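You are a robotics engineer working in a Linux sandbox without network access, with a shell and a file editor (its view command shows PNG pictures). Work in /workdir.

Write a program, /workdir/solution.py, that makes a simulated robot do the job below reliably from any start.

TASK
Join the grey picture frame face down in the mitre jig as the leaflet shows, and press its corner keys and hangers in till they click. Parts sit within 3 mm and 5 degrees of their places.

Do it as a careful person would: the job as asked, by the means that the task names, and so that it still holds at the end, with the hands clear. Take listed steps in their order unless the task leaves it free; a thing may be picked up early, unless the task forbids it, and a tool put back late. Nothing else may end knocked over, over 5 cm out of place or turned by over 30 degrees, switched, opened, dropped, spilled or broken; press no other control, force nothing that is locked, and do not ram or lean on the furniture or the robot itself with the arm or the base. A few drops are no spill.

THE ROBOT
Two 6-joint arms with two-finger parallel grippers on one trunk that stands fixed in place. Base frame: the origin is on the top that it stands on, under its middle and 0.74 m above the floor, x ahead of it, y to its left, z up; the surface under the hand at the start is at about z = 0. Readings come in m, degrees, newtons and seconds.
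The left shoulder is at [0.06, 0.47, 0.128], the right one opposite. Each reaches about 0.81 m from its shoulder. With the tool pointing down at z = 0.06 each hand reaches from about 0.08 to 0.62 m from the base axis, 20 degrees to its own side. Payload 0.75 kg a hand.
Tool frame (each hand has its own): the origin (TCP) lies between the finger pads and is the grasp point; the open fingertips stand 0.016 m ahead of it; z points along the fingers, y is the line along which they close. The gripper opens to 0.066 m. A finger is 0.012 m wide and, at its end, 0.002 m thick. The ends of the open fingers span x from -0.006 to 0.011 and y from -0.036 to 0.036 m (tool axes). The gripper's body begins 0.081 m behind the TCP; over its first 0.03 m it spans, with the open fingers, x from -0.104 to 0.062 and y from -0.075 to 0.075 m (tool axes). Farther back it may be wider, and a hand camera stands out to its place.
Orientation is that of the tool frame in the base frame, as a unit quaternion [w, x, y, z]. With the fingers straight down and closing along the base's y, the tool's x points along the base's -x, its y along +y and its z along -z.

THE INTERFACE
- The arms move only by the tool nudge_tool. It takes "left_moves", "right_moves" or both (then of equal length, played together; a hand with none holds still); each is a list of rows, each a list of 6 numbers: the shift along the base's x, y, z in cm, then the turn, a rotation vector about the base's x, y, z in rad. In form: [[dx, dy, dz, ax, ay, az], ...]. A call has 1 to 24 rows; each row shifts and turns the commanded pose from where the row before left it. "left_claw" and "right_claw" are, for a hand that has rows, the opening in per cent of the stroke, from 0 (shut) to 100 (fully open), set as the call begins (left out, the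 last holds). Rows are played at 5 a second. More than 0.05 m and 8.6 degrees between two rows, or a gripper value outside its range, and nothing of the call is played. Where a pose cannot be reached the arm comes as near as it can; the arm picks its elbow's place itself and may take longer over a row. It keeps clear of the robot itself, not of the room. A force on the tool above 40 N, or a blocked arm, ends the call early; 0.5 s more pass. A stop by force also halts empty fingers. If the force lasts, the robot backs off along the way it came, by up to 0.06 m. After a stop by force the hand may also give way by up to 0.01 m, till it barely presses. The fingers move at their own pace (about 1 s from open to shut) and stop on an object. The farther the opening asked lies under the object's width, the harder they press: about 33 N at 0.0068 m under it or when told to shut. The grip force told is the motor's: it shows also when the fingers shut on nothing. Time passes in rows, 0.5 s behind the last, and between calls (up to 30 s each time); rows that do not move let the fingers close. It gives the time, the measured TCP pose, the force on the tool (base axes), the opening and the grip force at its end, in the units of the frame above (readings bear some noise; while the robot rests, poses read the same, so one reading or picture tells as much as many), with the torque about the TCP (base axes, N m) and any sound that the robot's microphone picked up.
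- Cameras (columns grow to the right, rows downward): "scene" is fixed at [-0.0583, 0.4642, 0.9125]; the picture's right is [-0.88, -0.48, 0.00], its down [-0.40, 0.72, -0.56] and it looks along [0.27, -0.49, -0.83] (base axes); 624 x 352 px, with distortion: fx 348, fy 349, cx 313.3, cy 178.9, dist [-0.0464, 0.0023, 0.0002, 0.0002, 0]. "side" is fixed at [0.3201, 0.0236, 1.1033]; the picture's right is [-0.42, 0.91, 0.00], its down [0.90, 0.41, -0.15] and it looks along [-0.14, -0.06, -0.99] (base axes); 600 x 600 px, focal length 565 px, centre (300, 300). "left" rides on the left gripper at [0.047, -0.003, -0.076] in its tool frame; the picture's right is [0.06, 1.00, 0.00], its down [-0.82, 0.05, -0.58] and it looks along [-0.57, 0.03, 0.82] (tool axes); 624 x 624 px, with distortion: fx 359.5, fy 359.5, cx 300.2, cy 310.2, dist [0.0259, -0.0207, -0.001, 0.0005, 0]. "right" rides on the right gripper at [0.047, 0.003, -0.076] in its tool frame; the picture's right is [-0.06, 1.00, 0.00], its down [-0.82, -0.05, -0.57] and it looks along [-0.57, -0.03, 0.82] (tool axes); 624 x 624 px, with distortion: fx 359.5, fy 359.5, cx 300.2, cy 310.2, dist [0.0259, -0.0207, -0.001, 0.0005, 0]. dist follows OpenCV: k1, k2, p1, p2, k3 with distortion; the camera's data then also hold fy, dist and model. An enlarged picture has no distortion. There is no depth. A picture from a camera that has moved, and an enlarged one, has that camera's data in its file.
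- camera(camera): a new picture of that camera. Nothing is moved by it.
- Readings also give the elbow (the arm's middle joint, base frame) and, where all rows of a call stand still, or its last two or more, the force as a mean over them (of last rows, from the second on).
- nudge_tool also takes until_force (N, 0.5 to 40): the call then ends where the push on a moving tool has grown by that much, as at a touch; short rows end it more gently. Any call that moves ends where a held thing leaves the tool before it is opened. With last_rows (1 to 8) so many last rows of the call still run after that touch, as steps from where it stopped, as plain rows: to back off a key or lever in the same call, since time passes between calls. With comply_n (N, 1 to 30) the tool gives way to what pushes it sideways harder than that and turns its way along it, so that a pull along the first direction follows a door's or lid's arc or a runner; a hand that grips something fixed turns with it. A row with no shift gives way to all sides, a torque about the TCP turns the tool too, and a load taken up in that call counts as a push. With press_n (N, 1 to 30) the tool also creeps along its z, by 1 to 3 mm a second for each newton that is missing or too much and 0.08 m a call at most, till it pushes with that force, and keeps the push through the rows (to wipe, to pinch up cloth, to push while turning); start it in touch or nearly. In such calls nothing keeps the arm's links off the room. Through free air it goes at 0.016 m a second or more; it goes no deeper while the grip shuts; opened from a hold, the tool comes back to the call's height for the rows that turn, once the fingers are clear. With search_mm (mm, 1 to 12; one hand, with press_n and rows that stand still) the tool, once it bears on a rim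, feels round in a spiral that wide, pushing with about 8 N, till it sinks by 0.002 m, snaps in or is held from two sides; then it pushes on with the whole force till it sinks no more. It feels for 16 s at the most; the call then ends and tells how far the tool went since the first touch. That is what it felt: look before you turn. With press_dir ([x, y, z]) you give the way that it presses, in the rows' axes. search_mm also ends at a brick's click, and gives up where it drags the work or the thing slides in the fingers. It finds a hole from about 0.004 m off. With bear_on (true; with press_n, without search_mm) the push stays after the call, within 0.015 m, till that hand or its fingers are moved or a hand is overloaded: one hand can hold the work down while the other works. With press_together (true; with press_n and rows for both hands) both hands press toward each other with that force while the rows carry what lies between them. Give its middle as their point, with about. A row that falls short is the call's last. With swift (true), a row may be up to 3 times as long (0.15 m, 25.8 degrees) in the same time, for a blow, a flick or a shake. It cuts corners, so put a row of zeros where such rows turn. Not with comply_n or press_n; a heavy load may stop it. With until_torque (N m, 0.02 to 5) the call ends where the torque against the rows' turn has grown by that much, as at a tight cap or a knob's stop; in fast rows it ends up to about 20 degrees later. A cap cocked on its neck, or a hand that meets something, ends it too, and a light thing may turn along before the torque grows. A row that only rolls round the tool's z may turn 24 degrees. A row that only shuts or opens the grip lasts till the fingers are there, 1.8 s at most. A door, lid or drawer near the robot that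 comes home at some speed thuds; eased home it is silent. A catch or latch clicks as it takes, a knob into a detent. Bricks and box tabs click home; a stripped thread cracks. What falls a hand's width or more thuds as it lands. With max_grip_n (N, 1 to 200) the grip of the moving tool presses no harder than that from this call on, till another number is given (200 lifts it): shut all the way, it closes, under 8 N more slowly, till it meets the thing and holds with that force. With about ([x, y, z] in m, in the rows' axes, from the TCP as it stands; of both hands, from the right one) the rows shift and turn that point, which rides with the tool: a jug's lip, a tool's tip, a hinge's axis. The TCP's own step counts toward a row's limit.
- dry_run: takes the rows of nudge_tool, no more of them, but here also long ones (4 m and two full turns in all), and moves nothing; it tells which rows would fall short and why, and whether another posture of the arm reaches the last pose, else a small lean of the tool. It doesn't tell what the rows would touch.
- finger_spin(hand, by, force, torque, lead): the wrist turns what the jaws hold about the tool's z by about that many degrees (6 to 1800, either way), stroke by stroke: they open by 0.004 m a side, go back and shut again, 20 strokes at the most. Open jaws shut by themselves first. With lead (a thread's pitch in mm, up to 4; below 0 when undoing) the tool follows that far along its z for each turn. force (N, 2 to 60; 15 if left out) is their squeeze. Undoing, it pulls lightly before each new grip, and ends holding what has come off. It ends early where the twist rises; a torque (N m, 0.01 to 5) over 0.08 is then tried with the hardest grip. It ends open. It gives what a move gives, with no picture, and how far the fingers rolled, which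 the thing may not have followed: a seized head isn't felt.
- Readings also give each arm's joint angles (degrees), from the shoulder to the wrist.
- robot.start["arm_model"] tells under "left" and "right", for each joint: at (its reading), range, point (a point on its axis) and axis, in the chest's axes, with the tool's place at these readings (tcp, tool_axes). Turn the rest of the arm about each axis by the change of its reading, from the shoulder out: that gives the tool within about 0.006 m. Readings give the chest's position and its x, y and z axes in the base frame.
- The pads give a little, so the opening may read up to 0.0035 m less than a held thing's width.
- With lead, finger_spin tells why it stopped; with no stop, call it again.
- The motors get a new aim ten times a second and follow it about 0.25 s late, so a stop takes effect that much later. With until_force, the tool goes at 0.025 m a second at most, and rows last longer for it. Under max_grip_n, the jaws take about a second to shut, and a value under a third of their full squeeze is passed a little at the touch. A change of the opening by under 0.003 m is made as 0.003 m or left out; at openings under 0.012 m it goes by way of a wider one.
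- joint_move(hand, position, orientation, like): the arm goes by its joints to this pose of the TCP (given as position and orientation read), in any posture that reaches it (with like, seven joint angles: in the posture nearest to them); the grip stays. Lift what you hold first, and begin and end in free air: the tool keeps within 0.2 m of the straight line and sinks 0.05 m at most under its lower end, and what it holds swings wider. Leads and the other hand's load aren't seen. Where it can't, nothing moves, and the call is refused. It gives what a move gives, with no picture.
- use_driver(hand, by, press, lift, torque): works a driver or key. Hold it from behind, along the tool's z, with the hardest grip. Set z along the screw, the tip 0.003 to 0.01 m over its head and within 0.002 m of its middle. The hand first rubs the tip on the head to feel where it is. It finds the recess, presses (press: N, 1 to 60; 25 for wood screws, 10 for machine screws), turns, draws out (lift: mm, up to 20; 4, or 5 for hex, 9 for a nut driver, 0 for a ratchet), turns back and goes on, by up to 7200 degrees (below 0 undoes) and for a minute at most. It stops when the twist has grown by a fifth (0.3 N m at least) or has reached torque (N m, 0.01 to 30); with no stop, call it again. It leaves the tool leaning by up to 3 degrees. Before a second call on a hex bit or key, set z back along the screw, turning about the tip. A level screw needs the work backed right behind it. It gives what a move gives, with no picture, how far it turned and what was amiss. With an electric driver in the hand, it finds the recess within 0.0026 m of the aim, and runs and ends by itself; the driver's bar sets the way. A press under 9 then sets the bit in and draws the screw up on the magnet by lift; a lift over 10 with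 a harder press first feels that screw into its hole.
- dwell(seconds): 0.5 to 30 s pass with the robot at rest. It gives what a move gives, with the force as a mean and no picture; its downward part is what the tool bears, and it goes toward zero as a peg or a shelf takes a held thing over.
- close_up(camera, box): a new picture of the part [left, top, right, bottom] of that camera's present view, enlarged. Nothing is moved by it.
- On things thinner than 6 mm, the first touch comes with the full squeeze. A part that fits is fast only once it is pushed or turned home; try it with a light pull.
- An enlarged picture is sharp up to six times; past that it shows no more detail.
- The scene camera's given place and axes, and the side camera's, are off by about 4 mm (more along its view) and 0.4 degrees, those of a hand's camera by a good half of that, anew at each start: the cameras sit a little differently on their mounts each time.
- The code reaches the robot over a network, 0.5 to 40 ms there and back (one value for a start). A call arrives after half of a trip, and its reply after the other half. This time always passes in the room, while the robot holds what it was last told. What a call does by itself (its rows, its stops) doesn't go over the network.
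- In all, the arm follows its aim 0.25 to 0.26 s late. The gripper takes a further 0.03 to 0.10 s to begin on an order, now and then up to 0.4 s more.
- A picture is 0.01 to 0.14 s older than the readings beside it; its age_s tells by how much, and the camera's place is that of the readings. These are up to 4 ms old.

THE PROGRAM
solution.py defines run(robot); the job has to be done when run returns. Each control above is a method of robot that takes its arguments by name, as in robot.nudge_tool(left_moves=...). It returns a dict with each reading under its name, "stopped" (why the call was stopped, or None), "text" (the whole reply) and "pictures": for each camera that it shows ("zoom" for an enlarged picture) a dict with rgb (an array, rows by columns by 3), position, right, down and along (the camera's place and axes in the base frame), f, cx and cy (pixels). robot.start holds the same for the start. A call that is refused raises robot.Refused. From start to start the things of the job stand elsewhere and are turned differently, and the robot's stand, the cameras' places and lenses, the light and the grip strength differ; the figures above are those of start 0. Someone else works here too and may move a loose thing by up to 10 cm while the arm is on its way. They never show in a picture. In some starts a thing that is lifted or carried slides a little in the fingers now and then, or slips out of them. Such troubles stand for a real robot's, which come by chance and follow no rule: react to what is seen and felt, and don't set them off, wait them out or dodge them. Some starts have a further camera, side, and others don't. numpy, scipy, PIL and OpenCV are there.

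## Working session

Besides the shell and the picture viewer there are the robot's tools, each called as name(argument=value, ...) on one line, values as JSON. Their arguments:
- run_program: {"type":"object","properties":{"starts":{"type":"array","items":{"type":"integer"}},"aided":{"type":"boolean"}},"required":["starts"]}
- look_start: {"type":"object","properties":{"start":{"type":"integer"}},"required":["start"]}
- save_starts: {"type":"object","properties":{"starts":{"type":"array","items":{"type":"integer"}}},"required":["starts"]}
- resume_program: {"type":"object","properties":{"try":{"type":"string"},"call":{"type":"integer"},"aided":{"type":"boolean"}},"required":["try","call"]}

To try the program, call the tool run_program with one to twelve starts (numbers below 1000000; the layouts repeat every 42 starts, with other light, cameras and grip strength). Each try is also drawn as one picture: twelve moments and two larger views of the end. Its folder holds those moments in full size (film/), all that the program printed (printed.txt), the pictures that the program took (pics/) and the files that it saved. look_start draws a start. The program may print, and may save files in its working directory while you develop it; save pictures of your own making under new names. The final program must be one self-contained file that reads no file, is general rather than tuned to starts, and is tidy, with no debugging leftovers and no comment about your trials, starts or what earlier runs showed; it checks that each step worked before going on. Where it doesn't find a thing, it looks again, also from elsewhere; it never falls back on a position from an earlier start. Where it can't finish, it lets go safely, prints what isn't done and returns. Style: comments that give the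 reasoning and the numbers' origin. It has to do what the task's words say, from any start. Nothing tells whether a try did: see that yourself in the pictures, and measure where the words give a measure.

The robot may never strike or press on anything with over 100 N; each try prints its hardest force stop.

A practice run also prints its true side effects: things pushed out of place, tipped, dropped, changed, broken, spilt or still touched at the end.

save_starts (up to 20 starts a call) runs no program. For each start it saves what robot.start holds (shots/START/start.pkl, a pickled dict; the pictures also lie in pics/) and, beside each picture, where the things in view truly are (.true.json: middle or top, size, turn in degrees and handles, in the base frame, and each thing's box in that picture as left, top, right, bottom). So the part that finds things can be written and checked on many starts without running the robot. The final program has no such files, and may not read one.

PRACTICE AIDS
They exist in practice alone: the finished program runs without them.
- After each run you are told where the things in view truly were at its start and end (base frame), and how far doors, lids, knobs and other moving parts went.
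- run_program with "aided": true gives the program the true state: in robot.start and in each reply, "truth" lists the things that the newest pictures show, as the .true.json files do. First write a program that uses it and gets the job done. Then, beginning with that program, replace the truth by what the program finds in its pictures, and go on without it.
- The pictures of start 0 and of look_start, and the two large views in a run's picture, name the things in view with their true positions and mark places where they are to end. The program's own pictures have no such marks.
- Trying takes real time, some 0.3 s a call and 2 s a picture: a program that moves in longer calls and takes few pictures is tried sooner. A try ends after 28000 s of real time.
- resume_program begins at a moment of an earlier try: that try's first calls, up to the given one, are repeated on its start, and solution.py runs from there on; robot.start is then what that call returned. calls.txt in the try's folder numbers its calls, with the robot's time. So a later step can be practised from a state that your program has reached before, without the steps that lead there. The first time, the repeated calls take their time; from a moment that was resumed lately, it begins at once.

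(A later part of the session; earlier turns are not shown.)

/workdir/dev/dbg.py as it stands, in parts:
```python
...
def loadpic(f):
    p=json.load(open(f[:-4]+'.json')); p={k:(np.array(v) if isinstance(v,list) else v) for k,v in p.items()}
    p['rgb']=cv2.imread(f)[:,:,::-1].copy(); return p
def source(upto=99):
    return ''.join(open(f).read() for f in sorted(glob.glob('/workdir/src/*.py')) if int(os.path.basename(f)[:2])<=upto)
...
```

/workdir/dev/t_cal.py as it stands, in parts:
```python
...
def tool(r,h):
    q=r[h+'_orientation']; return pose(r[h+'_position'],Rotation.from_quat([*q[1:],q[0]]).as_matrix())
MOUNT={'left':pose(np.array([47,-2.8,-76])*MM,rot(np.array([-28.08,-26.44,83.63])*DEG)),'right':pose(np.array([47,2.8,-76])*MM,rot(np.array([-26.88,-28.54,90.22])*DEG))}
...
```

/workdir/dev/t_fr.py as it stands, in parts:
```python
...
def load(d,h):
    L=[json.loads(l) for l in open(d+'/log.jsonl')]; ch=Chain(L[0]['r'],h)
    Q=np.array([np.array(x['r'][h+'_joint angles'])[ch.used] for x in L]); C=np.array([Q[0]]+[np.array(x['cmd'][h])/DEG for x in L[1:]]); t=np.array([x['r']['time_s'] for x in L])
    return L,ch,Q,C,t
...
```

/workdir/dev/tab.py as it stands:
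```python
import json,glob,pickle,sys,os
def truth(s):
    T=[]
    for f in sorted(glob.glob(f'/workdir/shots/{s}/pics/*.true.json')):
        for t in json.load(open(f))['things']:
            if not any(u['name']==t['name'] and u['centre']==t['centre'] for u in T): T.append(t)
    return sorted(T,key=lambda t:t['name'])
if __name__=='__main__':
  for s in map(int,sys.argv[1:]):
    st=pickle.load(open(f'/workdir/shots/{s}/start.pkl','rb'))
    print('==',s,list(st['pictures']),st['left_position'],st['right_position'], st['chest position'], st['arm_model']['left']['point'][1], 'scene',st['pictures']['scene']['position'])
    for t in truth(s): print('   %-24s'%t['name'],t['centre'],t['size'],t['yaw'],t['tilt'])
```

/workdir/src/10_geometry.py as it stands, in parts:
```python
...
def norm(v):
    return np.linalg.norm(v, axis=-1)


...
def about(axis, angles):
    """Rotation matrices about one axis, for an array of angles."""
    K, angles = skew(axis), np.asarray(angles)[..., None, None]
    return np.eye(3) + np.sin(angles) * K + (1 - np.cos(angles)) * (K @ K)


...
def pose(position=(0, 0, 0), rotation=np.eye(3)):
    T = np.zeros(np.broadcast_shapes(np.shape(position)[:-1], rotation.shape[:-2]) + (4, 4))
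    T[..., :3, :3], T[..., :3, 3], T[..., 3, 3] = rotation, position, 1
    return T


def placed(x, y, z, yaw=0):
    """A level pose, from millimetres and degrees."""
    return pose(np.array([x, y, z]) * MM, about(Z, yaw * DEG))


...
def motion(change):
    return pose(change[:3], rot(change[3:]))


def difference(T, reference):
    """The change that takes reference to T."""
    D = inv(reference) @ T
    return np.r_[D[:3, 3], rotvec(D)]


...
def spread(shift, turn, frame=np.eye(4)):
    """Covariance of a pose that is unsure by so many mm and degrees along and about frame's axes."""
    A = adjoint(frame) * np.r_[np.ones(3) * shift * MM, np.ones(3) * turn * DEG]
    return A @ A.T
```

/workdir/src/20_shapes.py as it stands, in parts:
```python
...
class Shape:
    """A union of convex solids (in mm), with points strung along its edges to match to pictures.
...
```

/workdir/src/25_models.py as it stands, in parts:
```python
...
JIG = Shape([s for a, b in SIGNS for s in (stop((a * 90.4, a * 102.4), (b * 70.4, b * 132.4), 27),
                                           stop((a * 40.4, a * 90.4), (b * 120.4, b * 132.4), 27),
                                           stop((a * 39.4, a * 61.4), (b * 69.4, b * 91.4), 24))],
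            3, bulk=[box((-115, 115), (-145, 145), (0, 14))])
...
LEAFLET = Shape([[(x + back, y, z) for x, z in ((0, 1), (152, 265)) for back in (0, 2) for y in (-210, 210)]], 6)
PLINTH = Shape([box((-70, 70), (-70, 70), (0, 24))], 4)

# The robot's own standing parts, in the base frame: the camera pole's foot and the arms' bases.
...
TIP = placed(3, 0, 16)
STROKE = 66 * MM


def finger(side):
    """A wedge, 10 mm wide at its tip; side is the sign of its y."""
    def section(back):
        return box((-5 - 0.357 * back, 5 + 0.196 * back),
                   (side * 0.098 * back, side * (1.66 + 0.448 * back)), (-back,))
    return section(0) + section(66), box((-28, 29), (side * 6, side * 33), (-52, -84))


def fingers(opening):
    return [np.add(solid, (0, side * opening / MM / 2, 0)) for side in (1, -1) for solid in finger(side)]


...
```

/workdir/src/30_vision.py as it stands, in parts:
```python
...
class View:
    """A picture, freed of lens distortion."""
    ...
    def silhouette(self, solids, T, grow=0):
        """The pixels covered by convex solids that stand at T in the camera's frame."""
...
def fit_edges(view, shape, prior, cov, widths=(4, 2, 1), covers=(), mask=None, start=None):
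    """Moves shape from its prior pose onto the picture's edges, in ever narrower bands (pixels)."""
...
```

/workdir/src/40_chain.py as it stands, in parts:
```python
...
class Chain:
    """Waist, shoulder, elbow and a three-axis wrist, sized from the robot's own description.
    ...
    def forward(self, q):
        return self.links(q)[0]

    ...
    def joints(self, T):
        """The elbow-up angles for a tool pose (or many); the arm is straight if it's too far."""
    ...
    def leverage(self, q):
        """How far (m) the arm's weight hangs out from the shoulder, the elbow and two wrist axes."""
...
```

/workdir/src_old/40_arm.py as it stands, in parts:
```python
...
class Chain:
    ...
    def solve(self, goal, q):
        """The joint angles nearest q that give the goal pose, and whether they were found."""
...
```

View /workdir/start0/pics/000_side.png

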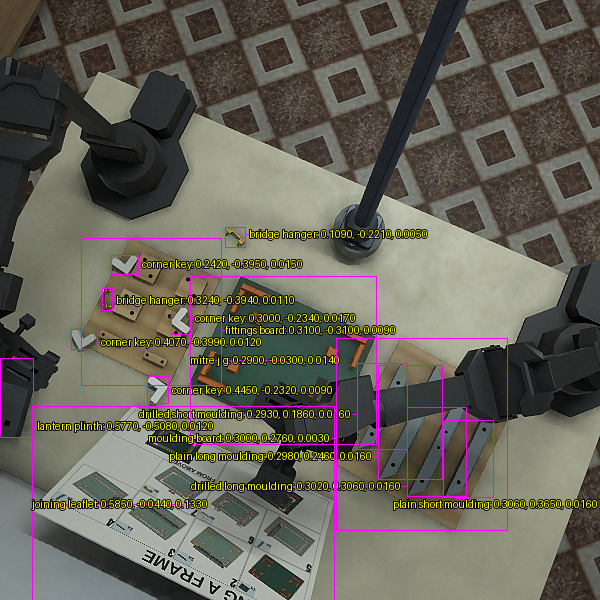

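View /workdir/start0/pics/000_left.png

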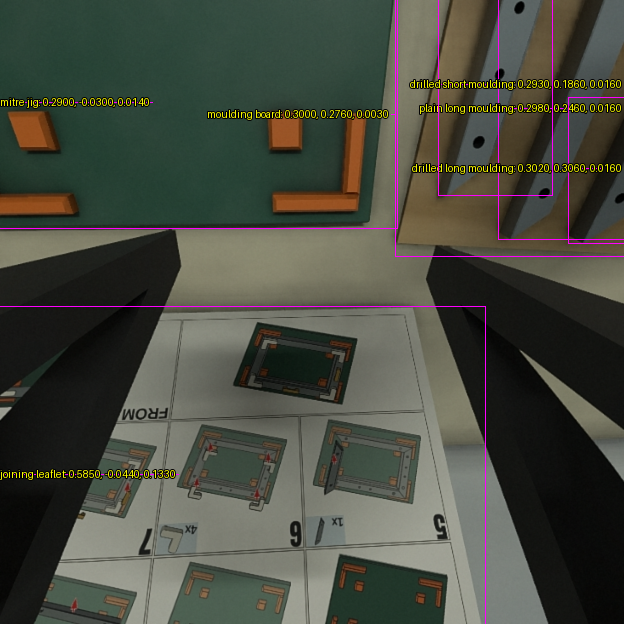

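```bash
cd /workdir; python dev/tab.py 0 7 12; cat start0/pics/000_left.json; echo; cat shots/0/pics/000_side.true.json | head -c 1500; ls runs/007_start0 runs/007_start0/my | head -80
```

```text
== 0 ['scene', 'right', 'left', 'side'] [0.3522, 0.0411, 0.2125] [0.4534, -0.3868, 0.2143] [0.0, 0.0, 0.1281] [0.06, 0.47, 0.0] scene [-0.0583  0.4642  0.9125]
   bridge hanger            [0.109, -0.221, 0.005] [0.042, 0.01, 0.017] -110.0 90
   bridge hanger            [0.324, -0.394, 0.011] [0.042, 0.01, 0.017] 27.0 90
   corner key               [0.242, -0.395, 0.015] [0.039, 0.039, 0.018] 167.0 19
   corner key               [0.445, -0.232, 0.009] [0.039, 0.039, 0.018] -101.0 19
   corner key               [0.3, -0.234, 0.017] [0.039, 0.039, 0.018] 79.0 0
   corner key               [0.407, -0.399, 0.012] [0.039, 0.039, 0.018] 143.0 18
   drilled long moulding    [0.302, 0.306, 0.016] [0.24, 0.028, 0.02] -4.0 0
   drilled short moulding   [0.293, 0.186, 0.016] [0.18, 0.028, 0.02] -4.0 0
   fittings board           [0.31, -0.31, 0.009] [0.2, 0.23, 0.017] -90.0 0
   joining leaflet          [0.585, -0.044, 0.133] [0.42, 0.193, 0.265] -90.0 0
   lantern plinth           [0.577, -0.508, 0.012] [0.14, 0.14, 0.024] -77.0 0
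   mitre jig                [0.29, -0.03, 0.014] [0.29, 0.23, 0.027] -90.0 0
   moulding board           [0.3, 0.276, 0.003] [0.25, 0.27, 0.006] -94.0 0
   plain long moulding      [0.298, 0.246, 0.016] [0.24, 0.028, 0.02] -4.0 0
   plain short moulding     [0.306, 0.365, 0.016] [0.18, 0.028, 0.02] -4.0 0
== 7 ['scene', 'right', 'left', 'side'] [0.3509, 0.05, 0.2123] [0.2904, -0.2028, 0.3043] [-0.0001, 0.0001, 0.1277] [0.06, 0.47, 0.0] scene [-0.2589  0.8412  1.022 ]
   bridge hanger            [0.379, -0.313, 0.018] [0.042, 0.01, 0.017] -92.0 0
   bridge hanger            [0.421, -0.406, 0.009] [0.042, 0.01, 0.017] -11.0 87
   corner key               [0.182, -0.271, 0.009] [0.039, 0.039, 0.018] 117.0 20
   corner key               [0.429, -0.467, 0.009] [0.039, 0.039, 0.018] -113.0 19
   corner key               [0.306, -0.307, 0.017] [0.039, 0.039, 0.018] -92.0 0
   corner key               [0.43, -0.311, 0.009] [0.039, 0.039, 0.018] -88.0 7
   drilled long moulding    [0.315, 0.237, 0.016] [0.24, 0.028, 0.02] 0.0 0
   drilled short moulding   [0.315, 0.117, 0.016] [0.18, 0.028, 0.02] 0.0 0
   fittings board           [0.296, -0.364, 0.009] [0.2, 0.23, 0.017] -92.0 0
   joining leaflet          [0.569, -0.034, 0.133] [0.42, 0.193, 0.265] -92.0 0
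   mitre jig                [0.29, -0.08, 0.014] [0.29, 0.23, 0.027] -90.0 0
   moulding board           [0.315, 0.207, 0.003] [0.25, 0.27, 0.006] -90.0 0
   plain long moulding      [0.315, 0.177, 0.016] [0.24, 0.028, 0.02] 0.0 0
   plain short moulding     [0.283, 0.324, 0.016] [0.18, 0.028, 0.02] 17.0 0
== 12 ['scene', 'right', 'left', 'side'] [0.3437, 0.0869, 0.2122] [0.2984, -0.1914, 0.3022] [-0.0001, -0.0001, 0.128] [0.06, 0.47, 0.0] scene [-0.3785 -1.0821  1.3279]
   bridge hanger            [0.439, -0.311, 0.009] [0.042, 0.01, 0.017] 76.0 180
   bridge hanger            [0.408, -0.364, 0.011] [0.042, 0.01, 0.017] -94.0 90
   corner key               [0.251, -0.293, 0.016] [0.039, 0.039, 0.018] 3.0 21
   corner key               [0.341, -0.32, 0.017] [0.039, 0.039, 0.018] -5.0 0
   corner key               [0.385, -0.244, 0.017] [0.039, 0.039, 0.018] 115.0 0
   corner key               [0.253, -0.452, 0.009] [0.039, 0.039, 0.018] -108.0 19
   drilled long moulding    [0.29, 0.319, 0.016] [0.24, 0.028, 0.02] -4.0 0
   drilled short moulding   [0.282, 0.199, 0.016] [0.18, 0.028, 0.02] -4.0 0
   fittings board           [0.31, -0.31, 0.009] [0.2, 0.23, 0.017] -90.0 0
   joining leaflet          [0.568, -0.104, 0.133] [0.42, 0.193, 0.265] -87.0 0
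   mitre jig                [0.29, -0.03, 0.014] [0.29, 0.23, 0.027] -90.0 0
   moulding board           [0.288, 0.289, 0.003] [0.25, 0.27, 0.006] -94.0 0
   plain long moulding      [0.286, 0.259, 0.016] [0.24, 0.028, 0.02] -4.0 0
   plain short moulding     [0.294, 0.379, 0.016] [0.18, 0.028, 0.02] -4.0 0
{"position": [0.3059, 0.0379, 0.2879], "right": [-0.0592, 0.9982, 0.0117], "down": [0.82, 0.042, 0.5708], "along": [0.5693, 0.0434, -0.821], "f": 359.5, "cx": 300.2, "cy": 310.2, "fy": 359.5, "dist": [0.0259, -0.0207, -0.001, 0.0005, 0], "model": "radial", "age_s": 0.133}
{"time_s": 0.0, "things": [{"name": "plain long moulding", "centre": [0.298, 0.246, 0.016], "size": [0.24, 0.028, 0.02], "yaw": -4.0, "tilt": 0, "foot_top_z": [0.006, 0.026], "box": [378, 365, 442, 479]}, {"name": "plain short moulding", "centre": [0.306, 0.365, 0.016], "size": [0.18, 0.028, 0.02], "yaw": -4.0, "tilt": 0, "foot_top_z": [0.006, 0.026], "box": [443, 420, 493, 497]}, {"name": "drilled long moulding", "centre": [0.302, 0.306, 0.016], "size": [0.24, 0.028, 0.02], "yaw": -4.0, "tilt": 0, "foot_top_z": [0.006, 0.026], "box": [407, 407, 466, 496]}, {"name": "drilled short moulding", "centre": [0.293, 0.186, 0.016], "size": [0.18, 0.028, 0.02], "yaw": -4.0, "tilt": 0, "foot_top_z": [0.006, 0.026], "box": [357, 363, 407, 449]}, {"name": "corner key", "centre": [0.242, -0.395, 0.015], "size": [0.039, 0.039, 0.018], "yaw": 167.0, "tilt": 19, "foot_top_z": [-0.002, 0.033], "box": [111, 255, 138, 274]}, {"name": "corner key", "centre": [0.445, -0.232, 0.009], "size": [0.039, 0.039, 0.018], "yaw": -101.0, "tilt": 19, "foot_top_z": [-0.008, 0.027], "box": [147, 376, 168, 403]}, {"name": "corner key", "centre": [0.3, -0.234, 0.017], "size": [0.039, 0.039, 0.018], "yaw": 79.0, "tilt": 0, "foot_top_z":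 [0.008, 0.026], "box": [171, 307, 191, 334]}, {"name": "corner key", "centre": [0.407, -0.399, 0.012], "size": [0.039, 0.039, 0.018], "yaw": 143.0, "tilt": 18, "foot_top_z": [-0.003, 0.028], "box": [71, 329, 97, 349]}, {"name": "bridge hanger", "centre": [0.109, -0.221, 0.005], "runs/007_start0:
calls.txt
film
film.png
log.jsonl
my
pics
printed.txt
solution.py

runs/007_start0/my:
0000_left.json
0000_left.png
0000_right.json
0000_right.png
0000_scene.json
0000_scene.png
0000_side.json
0000_side.png
0004_left.json
0004_left.png
0006_left.json
0006_left.png
0009_left.json
0009_left.png
0011_left.json
0011_left.png
0013_left.json
0013_left.png
0015_left.json
0015_left.png
0017_left.json
0017_left.png
0019_left.json
0019_left.png
0021_left.json
0021_left.png
0023_left.json
0023_left.png
0025_left.json
0025_left.png
0028_left.json
0028_left.png
0030_left.json
0030_left.png
0033_left.json
0033_left.png
0036_left.json
0036_left.png
0039_left.json
0039_left.png
0041_left.json
0041_left.png
0043_left.json
0043_left.png
0045_left.json
0045_left.png
0047_left.json
0047_left.png
0049_left.json
0049_left.png
0051_left.json
0051_left.png
0054_left.json
0054_left.png
0056_left.json
0056_left.png
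0058_left.json
0058_left.png
0060_left.json
0060_left.png
0062_left.json
0062_left.png
0064_left.json
0064_left.png
0066_left.json
0066_left.png
0068_left.json
0068_left.png
0071_left.json
```

```bash
cd /workdir/dev; cat > t_cal2.py <<'E'
from t_cal import *
for s in(0,):
    d=f'/workdir/runs/007_start{s}/'; L=[json.loads(l) for l in open(d+'log.jsonl')]
    for h in('left','right'):
        ch=Chain(L[0]['r'],h)
        for x in L:
            if 'left_position' in x['r']: last=x['r']; nm=x['name']
            elif x['kw'].get('camera')==h and x['name']=='camera':
                p=json.load(open(d+'my/%04d_%s.json'%(x['n'],h))); C=pose(p['position'],Rotation.from_matrix(np.array([p['right'],p['down'],p['along']]).T).as_matrix()); T=tool(last,h); M=inv(T)@C
                Tc=C@inv(MOUNT[h])
                print(h,nm,'T',T[:3,3]*1e3,'dq',(ch.joints(Tc)-ch.joints(T))/DEG,'dpos world',(C[:3,3]-(T@MOUNT[h])[:3,3])/MM,'tool',M[:3,3]/MM-MOUNT[h][:3,3]/MM, x['r'].get('time_s'),last['time_s'])
print(L[1]['r'].keys()); print(L[1]['r']['text']); print([x for x in L if x['name']=='camera'][0]['r'])
E
python t_cal2.py | cut -c1-200
```

```text
left nudge_tool T [225.7 130.4 177.3] dq [ 0.05 -0.    0.14  0.01 -0.14 -0.07] dpos world [ 0.24  0.15 -0.68] tool [-0.2   0.2   0.68] None 9.1
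left nudge_tool T [290.5 138.5 177.7] dq [ 0.04 -0.04  0.18 -0.03 -0.19  0.01] dpos world [ 0.02  0.33 -0.64] tool [0.51 0.13 0.5 ] None 11.9
left nudge_tool T [312.4  25.5 113.5] dq [ 0.01  0.04  0.04  0.06 -0.08 -0.02] dpos world [ 0.27  0.04 -0.61] tool [-0.42 -0.26  0.45] None 17.4
left nudge_tool T [240.  -11.1  96.1] dq [ 0.01  0.03  0.02  0.05  0.03 -0.06] dpos world [ 0.09  0.09 -0.36] tool [-0.04  0.12  0.36] None 20.7
left nudge_tool T [294.8  50.5 145.5] dq [ 0.01 -0.13  0.38  0.08 -0.19 -0.07] dpos world [ 0.11  0.47 -0.52] tool [ 0.09 -0.12  0.7 ] None 24.5
left nudge_tool T [219.7  25.1 118.6] dq [ 0.08 -0.04  0.19 -0.07 -0.12  0.06] dpos world [ 0.24  0.5  -0.58] tool [0.36 0.59 0.41] None 27.5
left nudge_tool T [225.4  26.5 120.7] dq [ 0.05 -0.03  0.16 -0.03 -0.17  0.05] dpos world [ 0.2   0.25 -0.57] tool [0.14 0.47 0.44] None 28.6
left nudge_tool T [217.3  26.2 119.1] dq [ 0.04  0.    0.12  0.03 -0.13  0.06] dpos world [ 0.3   0.24 -0.65] tool [0.08 0.57 0.48] None 29.8
left nudge_tool T [214.2  33.6 119. ] dq [ 0.06 -0.11  0.32 -0.04 -0.23  0.11] dpos world [ 0.07  0.73 -0.77] tool [0.62 0.61 0.62] None 31.0
left nudge_tool T [213.4  34.3 125.1] dq [ 0.05 -0.05  0.17  0.01 -0.2   0.05] dpos world [ 0.3   0.29 -0.57] tool [0.13 0.57 0.4 ] None 32.2
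left nudge_tool T [262.8 -24.6  70.7] dq [ 0.    0.05  0.06  0.05 -0.08  0.02] dpos world [ 0.12  0.08 -0.73] tool [ 0.15 -0.15  0.72] None 35.7
left nudge_tool T [293.8  46.5  73.7] dq [ 0.03 -0.02  0.14  0.07 -0.15 -0.01] dpos world [ 0.21  0.23 -0.69] tool [-0.53  0.25  0.48] None 41.8
left nudge_tool T [289.8 100.  107.7] dq [ 0.02  0.04  0.03  0.02 -0.04  0.02] dpos world [ 0.19  0.1  -0.45] tool [-0.11 -0.17  0.45] None 45.2
left nudge_tool T [280.   76.1 150.6] dq [ 0.03  0.02  0.13  0.03 -0.15 -0.03] dpos world [ 0.25  0.22 -0.86] tool [0.34 0.04 0.86] None 52.8
left nudge_tool T [249.9  63.1 123. ] dq [ 0.04  0.01  0.12  0.01 -0.14 -0.03] dpos world [ 0.34  0.19 -0.69] tool [-0.3  -0.21  0.7 ] None 59.9
left nudge_tool T [287.7 125.7 159.4] dq [ 0.02 -0.12  0.3   0.07 -0.24 -0.04] dpos world [-0.12  0.72 -0.68] tool [ 0.65 -0.28  0.7 ] None 66.2
left nudge_tool T [292.7 129.3 160.3] dq [ 0.1  -0.03  0.13 -0.08 -0.12  0.04] dpos world [ 0.29  0.49 -0.5 ] tool [0.54 0.17 0.5 ] None 67.4
left nudge_tool T [283.7 128.8 160. ] dq [ 0.01 -0.04  0.18  0.1  -0.13 -0.01] dpos world [ 0.06  0.44 -0.6 ] tool [ 0.44 -0.03  0.6 ] None 68.5
left nudge_tool T [280.6 135.7 160.5] dq [ 0.12 -0.04  0.23 -0.01 -0.24  0.11] dpos world [ 0.52  0.68 -0.92] tool [0.78 0.36 0.92] None 69.7
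left nudge_tool T [279.4 137.4 166.7] dq [ 0.07 -0.04  0.24  0.01 -0.28  0.08] dpos world [ 0.34  0.44 -0.99] tool [0.5  0.26 0.98] None 70.9
left nudge_tool T [201.5  91.8 145.4] dq [ 0.04 -0.03  0.22  0.02 -0.21 -0.04] dpos world [ 0.16  0.31 -0.91] tool [-0.3   0.35  0.86] None 74.5
left nudge_tool T [307.4 192.4 146.4] dq [ 0.05  0.03  0.05 -0.02 -0.06  0.07] dpos world [ 0.2   0.24 -0.43] tool [-0.49 -0.11  0.18] None 77.8
left nudge_tool T [237.7   2.6 106.8] dq [ 0.02 -0.08  0.26  0.04 -0.21 -0.07] dpos world [ 0.04  0.43 -0.68] tool [0.32 0.3  0.68] None 83.2
left nudge_tool T [205.5 136.8 128.5] dq [ 0.06  0.01  0.13  0.02 -0.16  0.  ] dpos world [ 0.27  0.36 -0.69] tool [0.56 0.3  0.53] None 85.4
left nudge_tool T [245.   79.5 120.9] dq [ 0.01 -0.03  0.21  0.08 -0.11 -0.1 ] dpos world [ 0.06  0.47 -0.66] tool [ 0.15 -0.13  0.79] None 88.0
left nudge_tool T [331.9  84.9 133. ] dq [ 0.07 -0.04  0.17 -0.01 -0.16  0.01] dpos world [ 0.33  0.53 -0.56] tool [ 0.48 -0.37  0.57] None 90.4
left nudge_tool T [337.6  84.9 139.6] dq [ 0.02 -0.08  0.25  0.05 -0.28 -0.08] dpos world [ 0.06  0.38 -0.57] tool [ 0.18 -0.32  0.58] None 91.5
left nudge_tool T [328.2  84.8 131. ] dq [ 0.05  0.06  0.06  0.02 -0.06 -0.07] dpos world [ 0.36  0.32 -0.8 ] tool [ 0.46 -0.15  0.8 ] None 92.7
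left nudge_tool T [326.9  90.8 127.9] dq [ 0.03  0.05  0.04  0.01 -0.07 -0.04] dpos world [ 0.27  0.17 -0.66] tool [ 0.33 -0.04  0.65] None 93.9
left nudge_tool T [326.9  90.9 134.1] dq [ 0.04 -0.07  0.22 -0.01 -0.16 -0.03] dpos world [-0.02  0.53 -0.58] tool [ 0.16 -0.47  0.61] None 95.0
left nudge_tool T [280.7  79.  137.7] dq [-0.02 -0.04  0.21  0.1  -0.23 -0.16] dpos world [-0.01  0.2  -0.8 ] tool [-0.15  0.15  0.8 ] None 103.0
left nudge_tool T [213.3  57.   86.7] dq [-0.01 -0.02  0.2   0.15 -0.21 -0.05] dpos world [ 0.06  0.4  -0.88] tool [-0.31  0.25  0.88] None 104.5
left nudge_tool T [316.8  39.  148.3] dq [ 0.05 -0.1   0.26  0.1  -0.21 -0.03] dpos world [ 0.39  0.54 -0.57] tool [-0.01  0.67  0.57] None 107.9
left nudge_tool T [339.3  59.1  98.2] dq [ 0.07 -0.09  0.28  0.03 -0.26 -0.01] dpos world [ 0.35  0.71 -0.66] tool [ 0.68 -0.23  0.74] None 111.7
right nudge_tool T [ 291.6 -136.8  120.6] dq [ 0.07  0.11 -0.42 -0.09  0.33  0.03] dpos world [0.49 1.02 1.39] tool [-1.17 -0.63 -1.2 ] None 121.7
right nudge_tool T [ 347.6 -175.1  157.9] dq [ 0.07  0.15 -0.49 -0.02  0.31 -0.03] dpos world [0.57 1.14 1.45] tool [-0.89 -0.91 -1.45] None 123.3
right nudge_tool T [ 351.5 -161.6  156.7] dq [ 0.12  0.1  -0.46 -0.09  0.26  0.06] dpos world [0.25 1.15 1.5 ] tool [-0.98  0.83 -1.41] None 126.2
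right nudge_tool T [224.3 -67.7 143.6] dq [ 0.01  0.2  -0.59 -0.09  0.39 -0.08] dpos world [0.53 1.1  1.44] tool [-0.11  1.2  -1.46] None 129.0
right nudge_tool T [333.9 -97.1 155.5] dq [ 0.12  0.08 -0.53 -0.21  0.27  0.39] dpos world [0.32 1.28 1.89] tool [ 1.97  1.03 -0.63] None 131.6
right nudge_tool T [ 297.6 -101.3  168.9] dq [ 0.03  0.29 -0.71 -0.05  0.44 -0.04] dpos world [0.8  1.33 1.5 ] tool [-1.21 -0.9  -1.54] None 137.9
right nudge_tool T [ 300.1 -101.1  171.4] dq [ 0.07  0.09 -0.45 -0.11  0.26  0.02] dpos world [0.23 0.84 1.6 ] tool [-0.79 -0.28 -1.61] None 139.1
right nudge_tool T [ 292.  -100.1  168.9] dq [ 0.02  0.15 -0.51  0.01  0.32 -0.1 ] dpos world [0.49 0.88 1.47] tool [-0.8  -0.55 -1.5 ] None 140.2
right nudge_tool T [289.4 -94.2 175.8] dq [ 0.05  0.21 -0.62 -0.08  0.34  0.08] dpos world [0.5  1.2  1.62] tool [-1.13 -0.61 -1.63] None 141.4
right nudge_tool T [289.3 -93.8 185.3] dq [ 0.01  0.25 -0.67  0.03  0.44  0.03] dpos world [0.52 1.09 1.55] tool [-1.02 -0.62 -1.56] None 142.6
right nudge_tool T [ 275.3 -109.1  131.3] dq [-0.05  0.1  -0.52 -0.03  0.31 -0.28] dpos world [0.65 1.07 1.85] tool [ 1.19 -1.23 -1.44] None 145.4
right nudge_tool T [ 271.8 -128.8  101.3] dq [ 0.    0.09 -0.45 -0.06  0.33 -0.09] dpos world [0.75 0.85 1.49] tool [-1.1   0.14 -1.51] None 149.3
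right nudge_tool T [ 298.6 -123.3  120. ] dq [ 0.04  0.09 -0.39  0.04  0.29  0.09] dpos world [0.25 0.73 1.32] tool [ 0.29  0.81 -1.26] None 151.7
right nudge_tool T [ 335.  -146.   108.5] dq [ 0.07  0.07 -0.42 -0.04  0.34 -0.05] dpos world [0.34 0.89 1.54] tool [-0.91  0.16 -1.55] None 154.5
right nudge_tool T [ 220.5 -145.1  138.8] dq [ 0.05  0.18 -0.51 -0.07  0.36  0.05] dpos world [0.43 1.3  1.43] tool [-1.08  0.82 -1.44] None 156.3
right nudge_tool T [ 243.6 -123.6  178.4] dq [ 0.03  0.19 -0.6   0.03  0.38  0.02] dpos world [0.27 0.97 1.49] tool [-0.2   0.29 -1.77] None 158.2
right nudge_tool T [ 249.5 -124.5  178.1] dq [-0.    0.21 -0.62 -0.04  0.42 -0.1 ] dpos world [0.62 0.77 1.49] tool [-0.21 -0.11 -1.78] None 159.4
right nudge_tool T [ 242.3 -124.3  171.5] dq [ 0.04  0.27 -0.69 -0.01  0.51 -0.02] dpos world [0.36 1.13 1.5 ] tool [-0.34  0.3  -1.86] None 160.6
right nudge_tool T [ 240.9 -118.7  177.3] dq [ 0.04  0.13 -0.52 -0.02  0.31 -0.02] dpos world [0.17 0.77 1.49] tool [-0.    0.27 -1.67] None 161.8
right nudge_tool T [ 240.6 -118.5  185.9] dq [ 0.03  0.31 -0.71 -0.03  0.51 -0.03] dpos world [0.47 1.07 1.29] tool [-0.46  0.17 -1.67] None 162.9
right nudge_tool T [294.7 -73.3 112.7] dq [ 0.04  0.16 -0.58 -0.09  0.4  -0.1 ] dpos world [0.49 0.99 1.57] tool [-0.47  0.94 -1.6 ] None 165.7
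right nudge_tool T [244.1 -66.   84.1] dq [ 0.06  0.13 -0.5  -0.11  0.33  0.01] dpos world [0.37 1.36 1.51] tool [-0.63 -1.24 -1.52] None 171.2
right nudge_tool T [ 257.8 -118.3  164.1] dq [ 0.04  0.17 -0.48 -0.03  0.26  0.05] dpos world [0.48 1.28 1.4 ] tool [-0.36 -1.67 -0.96] None 172.8
right nudge_tool T [337.1 -20.9 161.1] dq [ 0.03  0.45 -1.08 -0.04  0.66  0.02] dpos world [0.43 1.11 1.51] tool [-1.16  0.24 -1.52] None 176.2
right nudge_tool T [220.6 -10.2 135.4] dq [-0.02  0.36 -0.93  0.03  0.53 -0.02] dpos world [0.51 0.97 1.5 ] tool [ 0.51  0.42 -1.74] None 180.3
right nudge_tool T [280.1 -81.8 146.3] dq [-0.01  0.1  -0.47  0.01  0.24 -0.25] dpos world [0.6  0.9  1.67] tool [-1.11  0.8  -1.44] None 183.3
right nudge_tool T [284.7 -84.1 146.6] dq [ 0.01  0.1  -0.46 -0.01  0.3  -0.12] dpos world [0.4  0.89 1.57] tool [-0.9   0.81 -1.4 ] None 184.5
right nudge_tool T [276.5 -82.8 149.2] dq [-0.03  0.13 -0.48 -0.    0.28 -0.22] dpos world [0.7  0.89 1.49] tool [-1.17  0.8  -1.23] None 185.7
right nudge_tool T [275.2 -79.1 155.4] dq [ 0.03  0.19 -0.51 -0.09  0.33 -0.1 ] dpos world [0.53 1.09 1.26] tool [-0.95  1.03 -1.04] None 186.9
right nudge_tool T [275.8 -78.  164.4] dq [-0.03  0.16 -0.51  0.01  0.31 -0.08] dpos world [0.66 0.99 1.5 ] tool [-1.14  0.91 -1.24] None 188.0
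right nudge_tool T [ 203.  -113.2   73.7] dq [-0.03  0.1  -0.47 -0.03  0.37 -0.09] dpos world [0.69 1.14 1.47] tool [ 0.1   1.35 -1.45] None 190.2
right nudge_tool T [267.3 -46.1 118.5] dq [ 0.02  0.17 -0.59  0.    0.33 -0.04] dpos world [0.47 1.27 1.55] tool [-1.17  0.69 -1.54] None 193.4
right nudge_tool T [ 207.  -158.1   63.3] dq [ 0.    0.02 -0.44 -0.05  0.4   0.01] dpos world [0.59 0.95 1.85] tool [ 0.42  0.29 -2.1 ] None 197.2
right nudge_tool T [ 225.7 -106.8  165. ] dq [ 0.04  0.13 -0.52 -0.07  0.27 -0.01] dpos world [0.37 1.   1.64] tool [ 0.8   0.1  -1.78] None 198.7
dict_keys(['stopped', 'text', 'time_s', 'left_position', 'left_orientation', 'left_contact_force', 'left_mean force', 'left_ft_torque', 'left_opening', 'left_finger_force', 'left_joint angles', 'left_
time_s: 3.8
left_position: [0.2534, 0.4423, 0.2573]
left_orientation: [-0.001, -0.003, 1.0, -0.01]
left_contact_force: [10.9, -1.5, 5.2]
left_mean force: [9.33, -2.22, 5.16]
left_ft_torque: [0.03, -0.44, 0.05]
left_opening: 0.0659
left_finger_force: 0.1
left_joint angles: [7.1, -30.7, 0.0, 112.9, 1.1, 97.8, 7.4]
left_elbow: [-0.041, 0.4832, 0.416]
right_position: [0.4534, -0.387, 0.2142]
right_orientation: [-0.006, -0.001, 1.0, -0.001]
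right_contact_force: [1.1, -0.5, 1.1]
right_mean force: [1.01, 0.12, 0.78]
right_ft_torque: [0.05, 0.06, 0.02]
right_opening: 0.0659
right_finger_force: 0.0
right_joint angles: [11.9, 8.8, 0.0, 81.5, 0.1, 90.5, 11.7]
right_elbow: [0.163, -0.4481, 0.4149]
left joints allow a turn about the tool's z of: [180.0, -160.0]
chest position: [0.0, 0.0, 0.1281]
chest axes: [[1.0, 0.0, 0.0], [0.0, 1.0, 0.0], [0.0, 0.0, 1.0]]
{'stopped': None, 'text': 'taken', 'taken': '', 'truth': [{'name': 'plain long moulding', 'centre': [0.298, 0.246, 0.016], 'size': [0.24, 0.028, 0.02], 'yaw': -4.0, 'tilt': 0, 'foot_top_z': [0.006, 0.
```

```bash
cd /workdir; python - <<'E'
import re
s=open('src/25_models.py').read()
s=s.replace('''    return section(0) + section(66), box((-28, 29), (side * 6, side * 33), (-52, -84))
''','''    across = side * 6, side * 33
    return section(0) + section(66), box((-25, 20), across, (-54,)) + box((-28, 30), across, (-66, -84))
''')
s=s.replace('PLINTH = Shape([box((-70, 70), (-70, 70), (0, 24))], 4)\n','')
s=s.replace('''STROKE = 66 * MM
''','''STROKE = 66 * MM
# The cameras' given places in the tool's frame.
MOUNTS = {"left": pose(np.array([47, -2.8, -76]) * MM, rot(np.array([-28.08, -26.44, 83.63]) * DEG)),
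          "right": pose(np.array([47, 2.8, -76]) * MM, rot(np.array([-26.88, -28.54, 90.22]) * DEG))}
''')
open('src/25_models.py','w').write(s)
E
cat > src/45_calibration.py <<'E'


# ----------------------------------------------------------------------------- where the cameras truly are

class Calibration:
    """A Kalman filter over each arm's errors and the place (x, y, yaw) of each landmark.

    An arm's errors are an offset of each joint, a sag under its own weight, the camera's seat on
    its mount, and a small wander for all else, which is forgotten as the hand moves on."""

    WANDER = np.r_[[0.6 * MM] * 3, [0.15 * DEG] * 3]
    DOUBT = np.r_[[3 * DEG] * 5, 5 * DEG, [3 * DEG] * 4, [2.5 * MM] * 3, [0.4 * DEG] * 3, WANDER]
    LANDMARK_DOUBT = [30 * MM, 30 * MM, 8 * DEG]

    def __init__(self, chains):
        size = len(self.DOUBT)
        self.chains = chains
        self.slots = {side: slice(k * size, (k + 1) * size) for k, side in enumerate(chains)}
        self.state, self.doubt = np.zeros(size * len(chains)), np.tile(self.DOUBT, len(chains))
        self.seen_from = {}
        self.forget()

    def forget(self):
        """Keeps the estimates as a first guess, so that the same pictures can be gone through again."""
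        self.cov = np.diag(self.doubt ** 2)

    def add(self, name, T):
        self.slots[name] = slice(len(self.state), len(self.state) + 3)
        self.state = np.r_[self.state, T[:2, 3], np.arctan2(T[1, 0], T[0, 0])]
        self.doubt = np.r_[self.doubt, self.LANDMARK_DOUBT]
        self.cov = block_diag(self.cov, np.diag(np.square(self.LANDMARK_DOUBT)))

    def landmark(self, name, state=None):
        x, y, yaw = (self.state if state is None else state)[self.slots[name]]
        return pose((x, y, 0), about(Z, yaw))

    def _errors(self, side, q, state):
        """What has to be added to the joint readings q, and the camera's pose in the tool's frame."""
        own = state[self.slots[side]]
        sag = own[6:10] * self.chains[side].leverage(q + own[:6])
        return own[:6] + sag @ np.eye(6)[1:5], MOUNTS[side] @ motion(own[10:16] + own[16:])

    def camera(self, side, q, state=None):
        offsets, mount = self._errors(side, q, self.state if state is None else state)
        return self.chains[side].forward(q + offsets) @ mount

    def joints(self, side, camera):
        """The readings at which the camera has this pose (or many)."""
        q = true = self.chains[side].joints(camera @ inv(self._errors(side, np.zeros(6), self.state)[1]))
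        for _ in range(2):
            q = true - self._errors(side, q, self.state)[0]
        return q

    def move(self, side, q):
        """Lets the wander fade: to a third over 0.1 m, with a radian counting as 0.2 m."""
        T = self.chains[side].forward(q)
        way = difference(T, self.seen_from.get(side, T))
        kept = np.exp(-(norm(way[:3]) + 0.2 * norm(way[3:])) / 0.1)
        wander = np.arange(self.slots[side].stop - 6, self.slots[side].stop)
        self.state[wander] *= kept
        self.cov[wander] *= kept
        self.cov[:, wander] *= kept
        self.cov[wander, wander] += (1 - kept ** 2) * self.WANDER ** 2
        self.seen_from[side] = T

    def expect(self, side, q, name):
        """A landmark's pose in the camera's frame, its covariance, and its gain on the state."""
        def seen(state):
            return inv(self.camera(side, q, state)) @ self.landmark(name, state)
        T, H = seen(self.state), np.zeros((6, len(self.state)))
        for k in np.r_[self.slots[side], self.slots[name]]:
            H[:, k] = difference(seen(self.state + 1e-5 * (np.arange(len(self.state)) == k)), T) / 1e-5
        cov = H @ self.cov @ H.T + spread(0.3, 0.1)
        return T, cov, np.linalg.solve(cov, H @ self.cov).T

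    def correct(self, expected, fit):
        T, cov, gain = expected
        self.state = self.state + gain @ difference(fit.T, T)
        self.cov = self.cov - gain @ (cov - fit.cov) @ gain.T
        self.cov = (self.cov + self.cov.T) / 2
E
cat > dev/t_kf.py <<'E'
from dbg import *
exec(source(45)); np.set_printoptions(precision=2,suppress=True,linewidth=190)
import time,sys
def tool(r,h):
    q=r[h+'_orientation']; return pose(r[h+'_position'],Rotation.from_quat([*q[1:],q[0]]).as_matrix())
def orange(v): return cv2.GaussianBlur(np.clip((v.tones[...,1]-0.25)/0.25,0,1).astype('f4'),(0,0),1)
for s in(0,2,5):
    d=f'/workdir/runs/007_start{s}/'; L=[json.loads(l) for l in open(d+'log.jsonl')]
    ch={h:Chain(L[0]['r'],h) for h in MOUNTS}; cal=Calibration(ch)
    jig=[t for t in L[0]['r']['truth'] if t['name']=='mitre jig'][0]
    cal.add('jig',placed(jig['centre'][0]*1e3+10,jig['centre'][1]*1e3-10,0,2))
    V=[]
    for x in L:
        if 'left_position' in x['r']: last=x['r']
        elif x['name']=='camera' and x['kw']['camera'] in MOUNTS:
            h=x['kw']['camera']; v=View(loadpic(d+'my/%04d_%s.png'%(x['n'],h))); v.valid[v.silhouette([f*MM for f in fingers(last[h+'_opening'])],inv(MOUNTS[h])@TIP,12)]=0
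            V.append((h,ch[h].joints(tool(last,h)),v))
    E=[]; t0=time.time()
    for rep in range(2):
      cal.forget(); n={h:0 for h in ch}
      for h,q,v in V:
        n[h]+=1
        if rep==0 and n[h]>3: continue
        cal.move(h,q); ex=cal.expect(h,q,'jig'); T,cov,_=ex; st=None
        if n[h]<4: st=fit_edges(v,JIG,T,cov,(25,15,8,4),mask=orange(v)).T
        f=fit_edges(v,JIG,T,cov,(3,2,1),start=st)
        C=cal.camera(h,q); tipc=inv(MOUNTS[h])@TIP
        e=((cal.landmark('jig')@inv(f.T)@tipc)[:3,3]-(C@tipc)[:3,3])/MM
        dd=difference(f.T,T); chi=dd@np.linalg.solve(cov-f.cov+1e-12*np.eye(6),dd)
        if rep and n[h]>5 and f.score>0.4: E.append([*e,chi,f.score])
        if s==0 and rep and n[h]<12: print(h,n[h],'%.2f %d'%(f.score,f.count),e,'chi %.1f'%chi)
        if f.score>0.4: cal.correct(ex,f)
    E=np.array(E); print(s,len(E),'rms',np.sqrt((E[:,:3]**2).mean(0)),'max',abs(E[:,:3]).max(0),'chi',E[:,3].mean(),np.median(E[:,3]),'score',E[:,4].mean(),'t/view',(time.time()-t0)/len(V))
    for h in ch:
        o=cal.state[cal.slots[h]]; print('  ',h,o[:6]/DEG,o[6:10]/DEG,o[10:13]/MM,o[13:16]/DEG)
    print('   jig',cal.state[cal.slots['jig']]/[MM,MM,DEG],jig['centre'])
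E
cd dev; python t_kf.py
```

```text
left 1 0.74 544 [ 3.58 -0.75 -3.81] chi 0.4
left 2 0.78 1007 [-3.96  2.09  2.62] chi 7.5
left 3 0.72 550 [1.37 0.06 0.8 ] chi 5.4
left 4 0.83 438 [0.37 0.37 2.94] chi 13.2
left 5 0.73 537 [0.86 5.17 0.66] chi 6.8
left 6 0.83 768 [-0.11 -0.51 -0.1 ] chi 2.6
left 7 0.82 775 [ 0.01 -0.14 -0.04] chi 1.0
left 8 0.83 776 [ 0.13  0.15 -0.07] chi 1.0
left 9 0.84 755 [-0.25  0.14 -0.28] chi 1.2
left 10 0.83 756 [ 0.31 -0.04  0.  ] chi 1.3
left 11 0.87 118 [-1.52 -1.24  1.29] chi 15.5
right 1 0.52 1138 [-11.55  -8.54   1.01] chi 0.5
right 2 0.69 878 [-5.18 -1.83 -0.01] chi 43.4
right 3 0.43 344 [2.33 0.9  1.07] chi 13.1
right 4 0.37 632 [ 0.04 -0.01 -0.53] chi 3.5
right 5 0.44 744 [1.3  2.22 0.48] chi 7.1
right 6 0.71 1160 [-3.46  0.72  0.1 ] chi 23.9
right 7 0.71 1155 [-1.4   0.09 -0.04] chi 8.3
right 8 0.72 1185 [-1.02 -0.04  0.29] chi 4.4
right 9 0.72 1051 [-0.43  0.04  0.02] chi 4.6
right 10 0.71 1053 [-0.68  0.09  0.07] chi 3.4
right 11 0.37 509 [ 0.92 -0.22  1.9 ] chi 4.8
0 55 rms [0.9  0.6  0.66] max [3.46 1.79 3.61] chi 5.141263376131863 2.8928448428859825 score 0.7138309420915554 t/view 0.02058193613501156
   left [ 0.96  0.14 -0.2  -0.62  3.44  3.18] [-0.21  0.36  1.76 -1.21] [-1.21 -3.34  6.28] [ 0.   -0.1   0.01]
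   right [ 1.71  2.07 -0.66 -2.89 -0.63  5.72] [-4.16 -1.65  1.93 -4.12] [ 1.24 -0.65  6.8 ] [-0.03 -0.13 -0.05]
   jig [286.23 -26.21   0.82] [0.29, -0.03, 0.014]
2 45 rms [0.87 0.99 0.89] max [2.92 3.62 2.46] chi 8.833481141078362 1.8894017401339507 score 0.716059077136244 t/view 0.019112608012031105
   left [ 1.55 -1.16  0.08 -2.14  0.58  3.67] [1.12 1.11 2.56 3.22] [-0.28 -1.33  0.67] [-0.2  -0.03  0.03]
   right [ 0.44  0.75 -0.59 -1.53 -0.26 -4.02] [-1.48  3.05 -6.19 -1.11] [ 0.3   2.3  -1.88] [0.29 0.12 0.06]
   jig [290.73  68.92  -0.34] [0.29, 0.07, 0.014]
5 20 rms [1.35 1.36 0.97] max [3.07 2.82 2.01] chi 21.307635977945644 13.397329562183373 score 0.5300567582322872 t/view 0.018662396599264705
   left [-0.05  0.51 -0.73  1.28  0.77  0.12] [-0.31  0.16  0.03 -0.63] [-0.66  0.43  2.1 ] [ 0.72 -0.57 -0.41]
   right [-2.07 -0.97  1.49  2.18  0.03 -0.71] [-0.32 -2.68 -1.85  1.67] [-4.03  1.29  2.36] [ 1.39 -0.22 -0.05]
   jig [297.08 -81.59  -1.18] [0.29, -0.08, 0.014]
```

```bash
cd /workdir/dev; sed -i 's/^    E=\[\]; t0=time.time()/    E=[]; t0=time.time(); ims=[]/; s/^        if f.score>0.4: cal.correct(ex,f)/        if rep and f.score<0.55 and len(ims)<6: ims.append(draw(globals(),v,[(JIG,f.T)],0.8,None,1.5,"%d %s %d %.2f"%(s,h,n[h],f.score))); ALL.append(ims[-1])\n        if f.score>0.4: cal.correct(ex,f)/; s/^for s in(0,2,5):/ALL=[]\nfor s in(0,2,5):/' t_kf.py; echo 'sheet(ALL[:3]+ALL[-6:],3)' >> t_kf.py; python t_kf.py >/dev/null
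```

```text
(no output)
```

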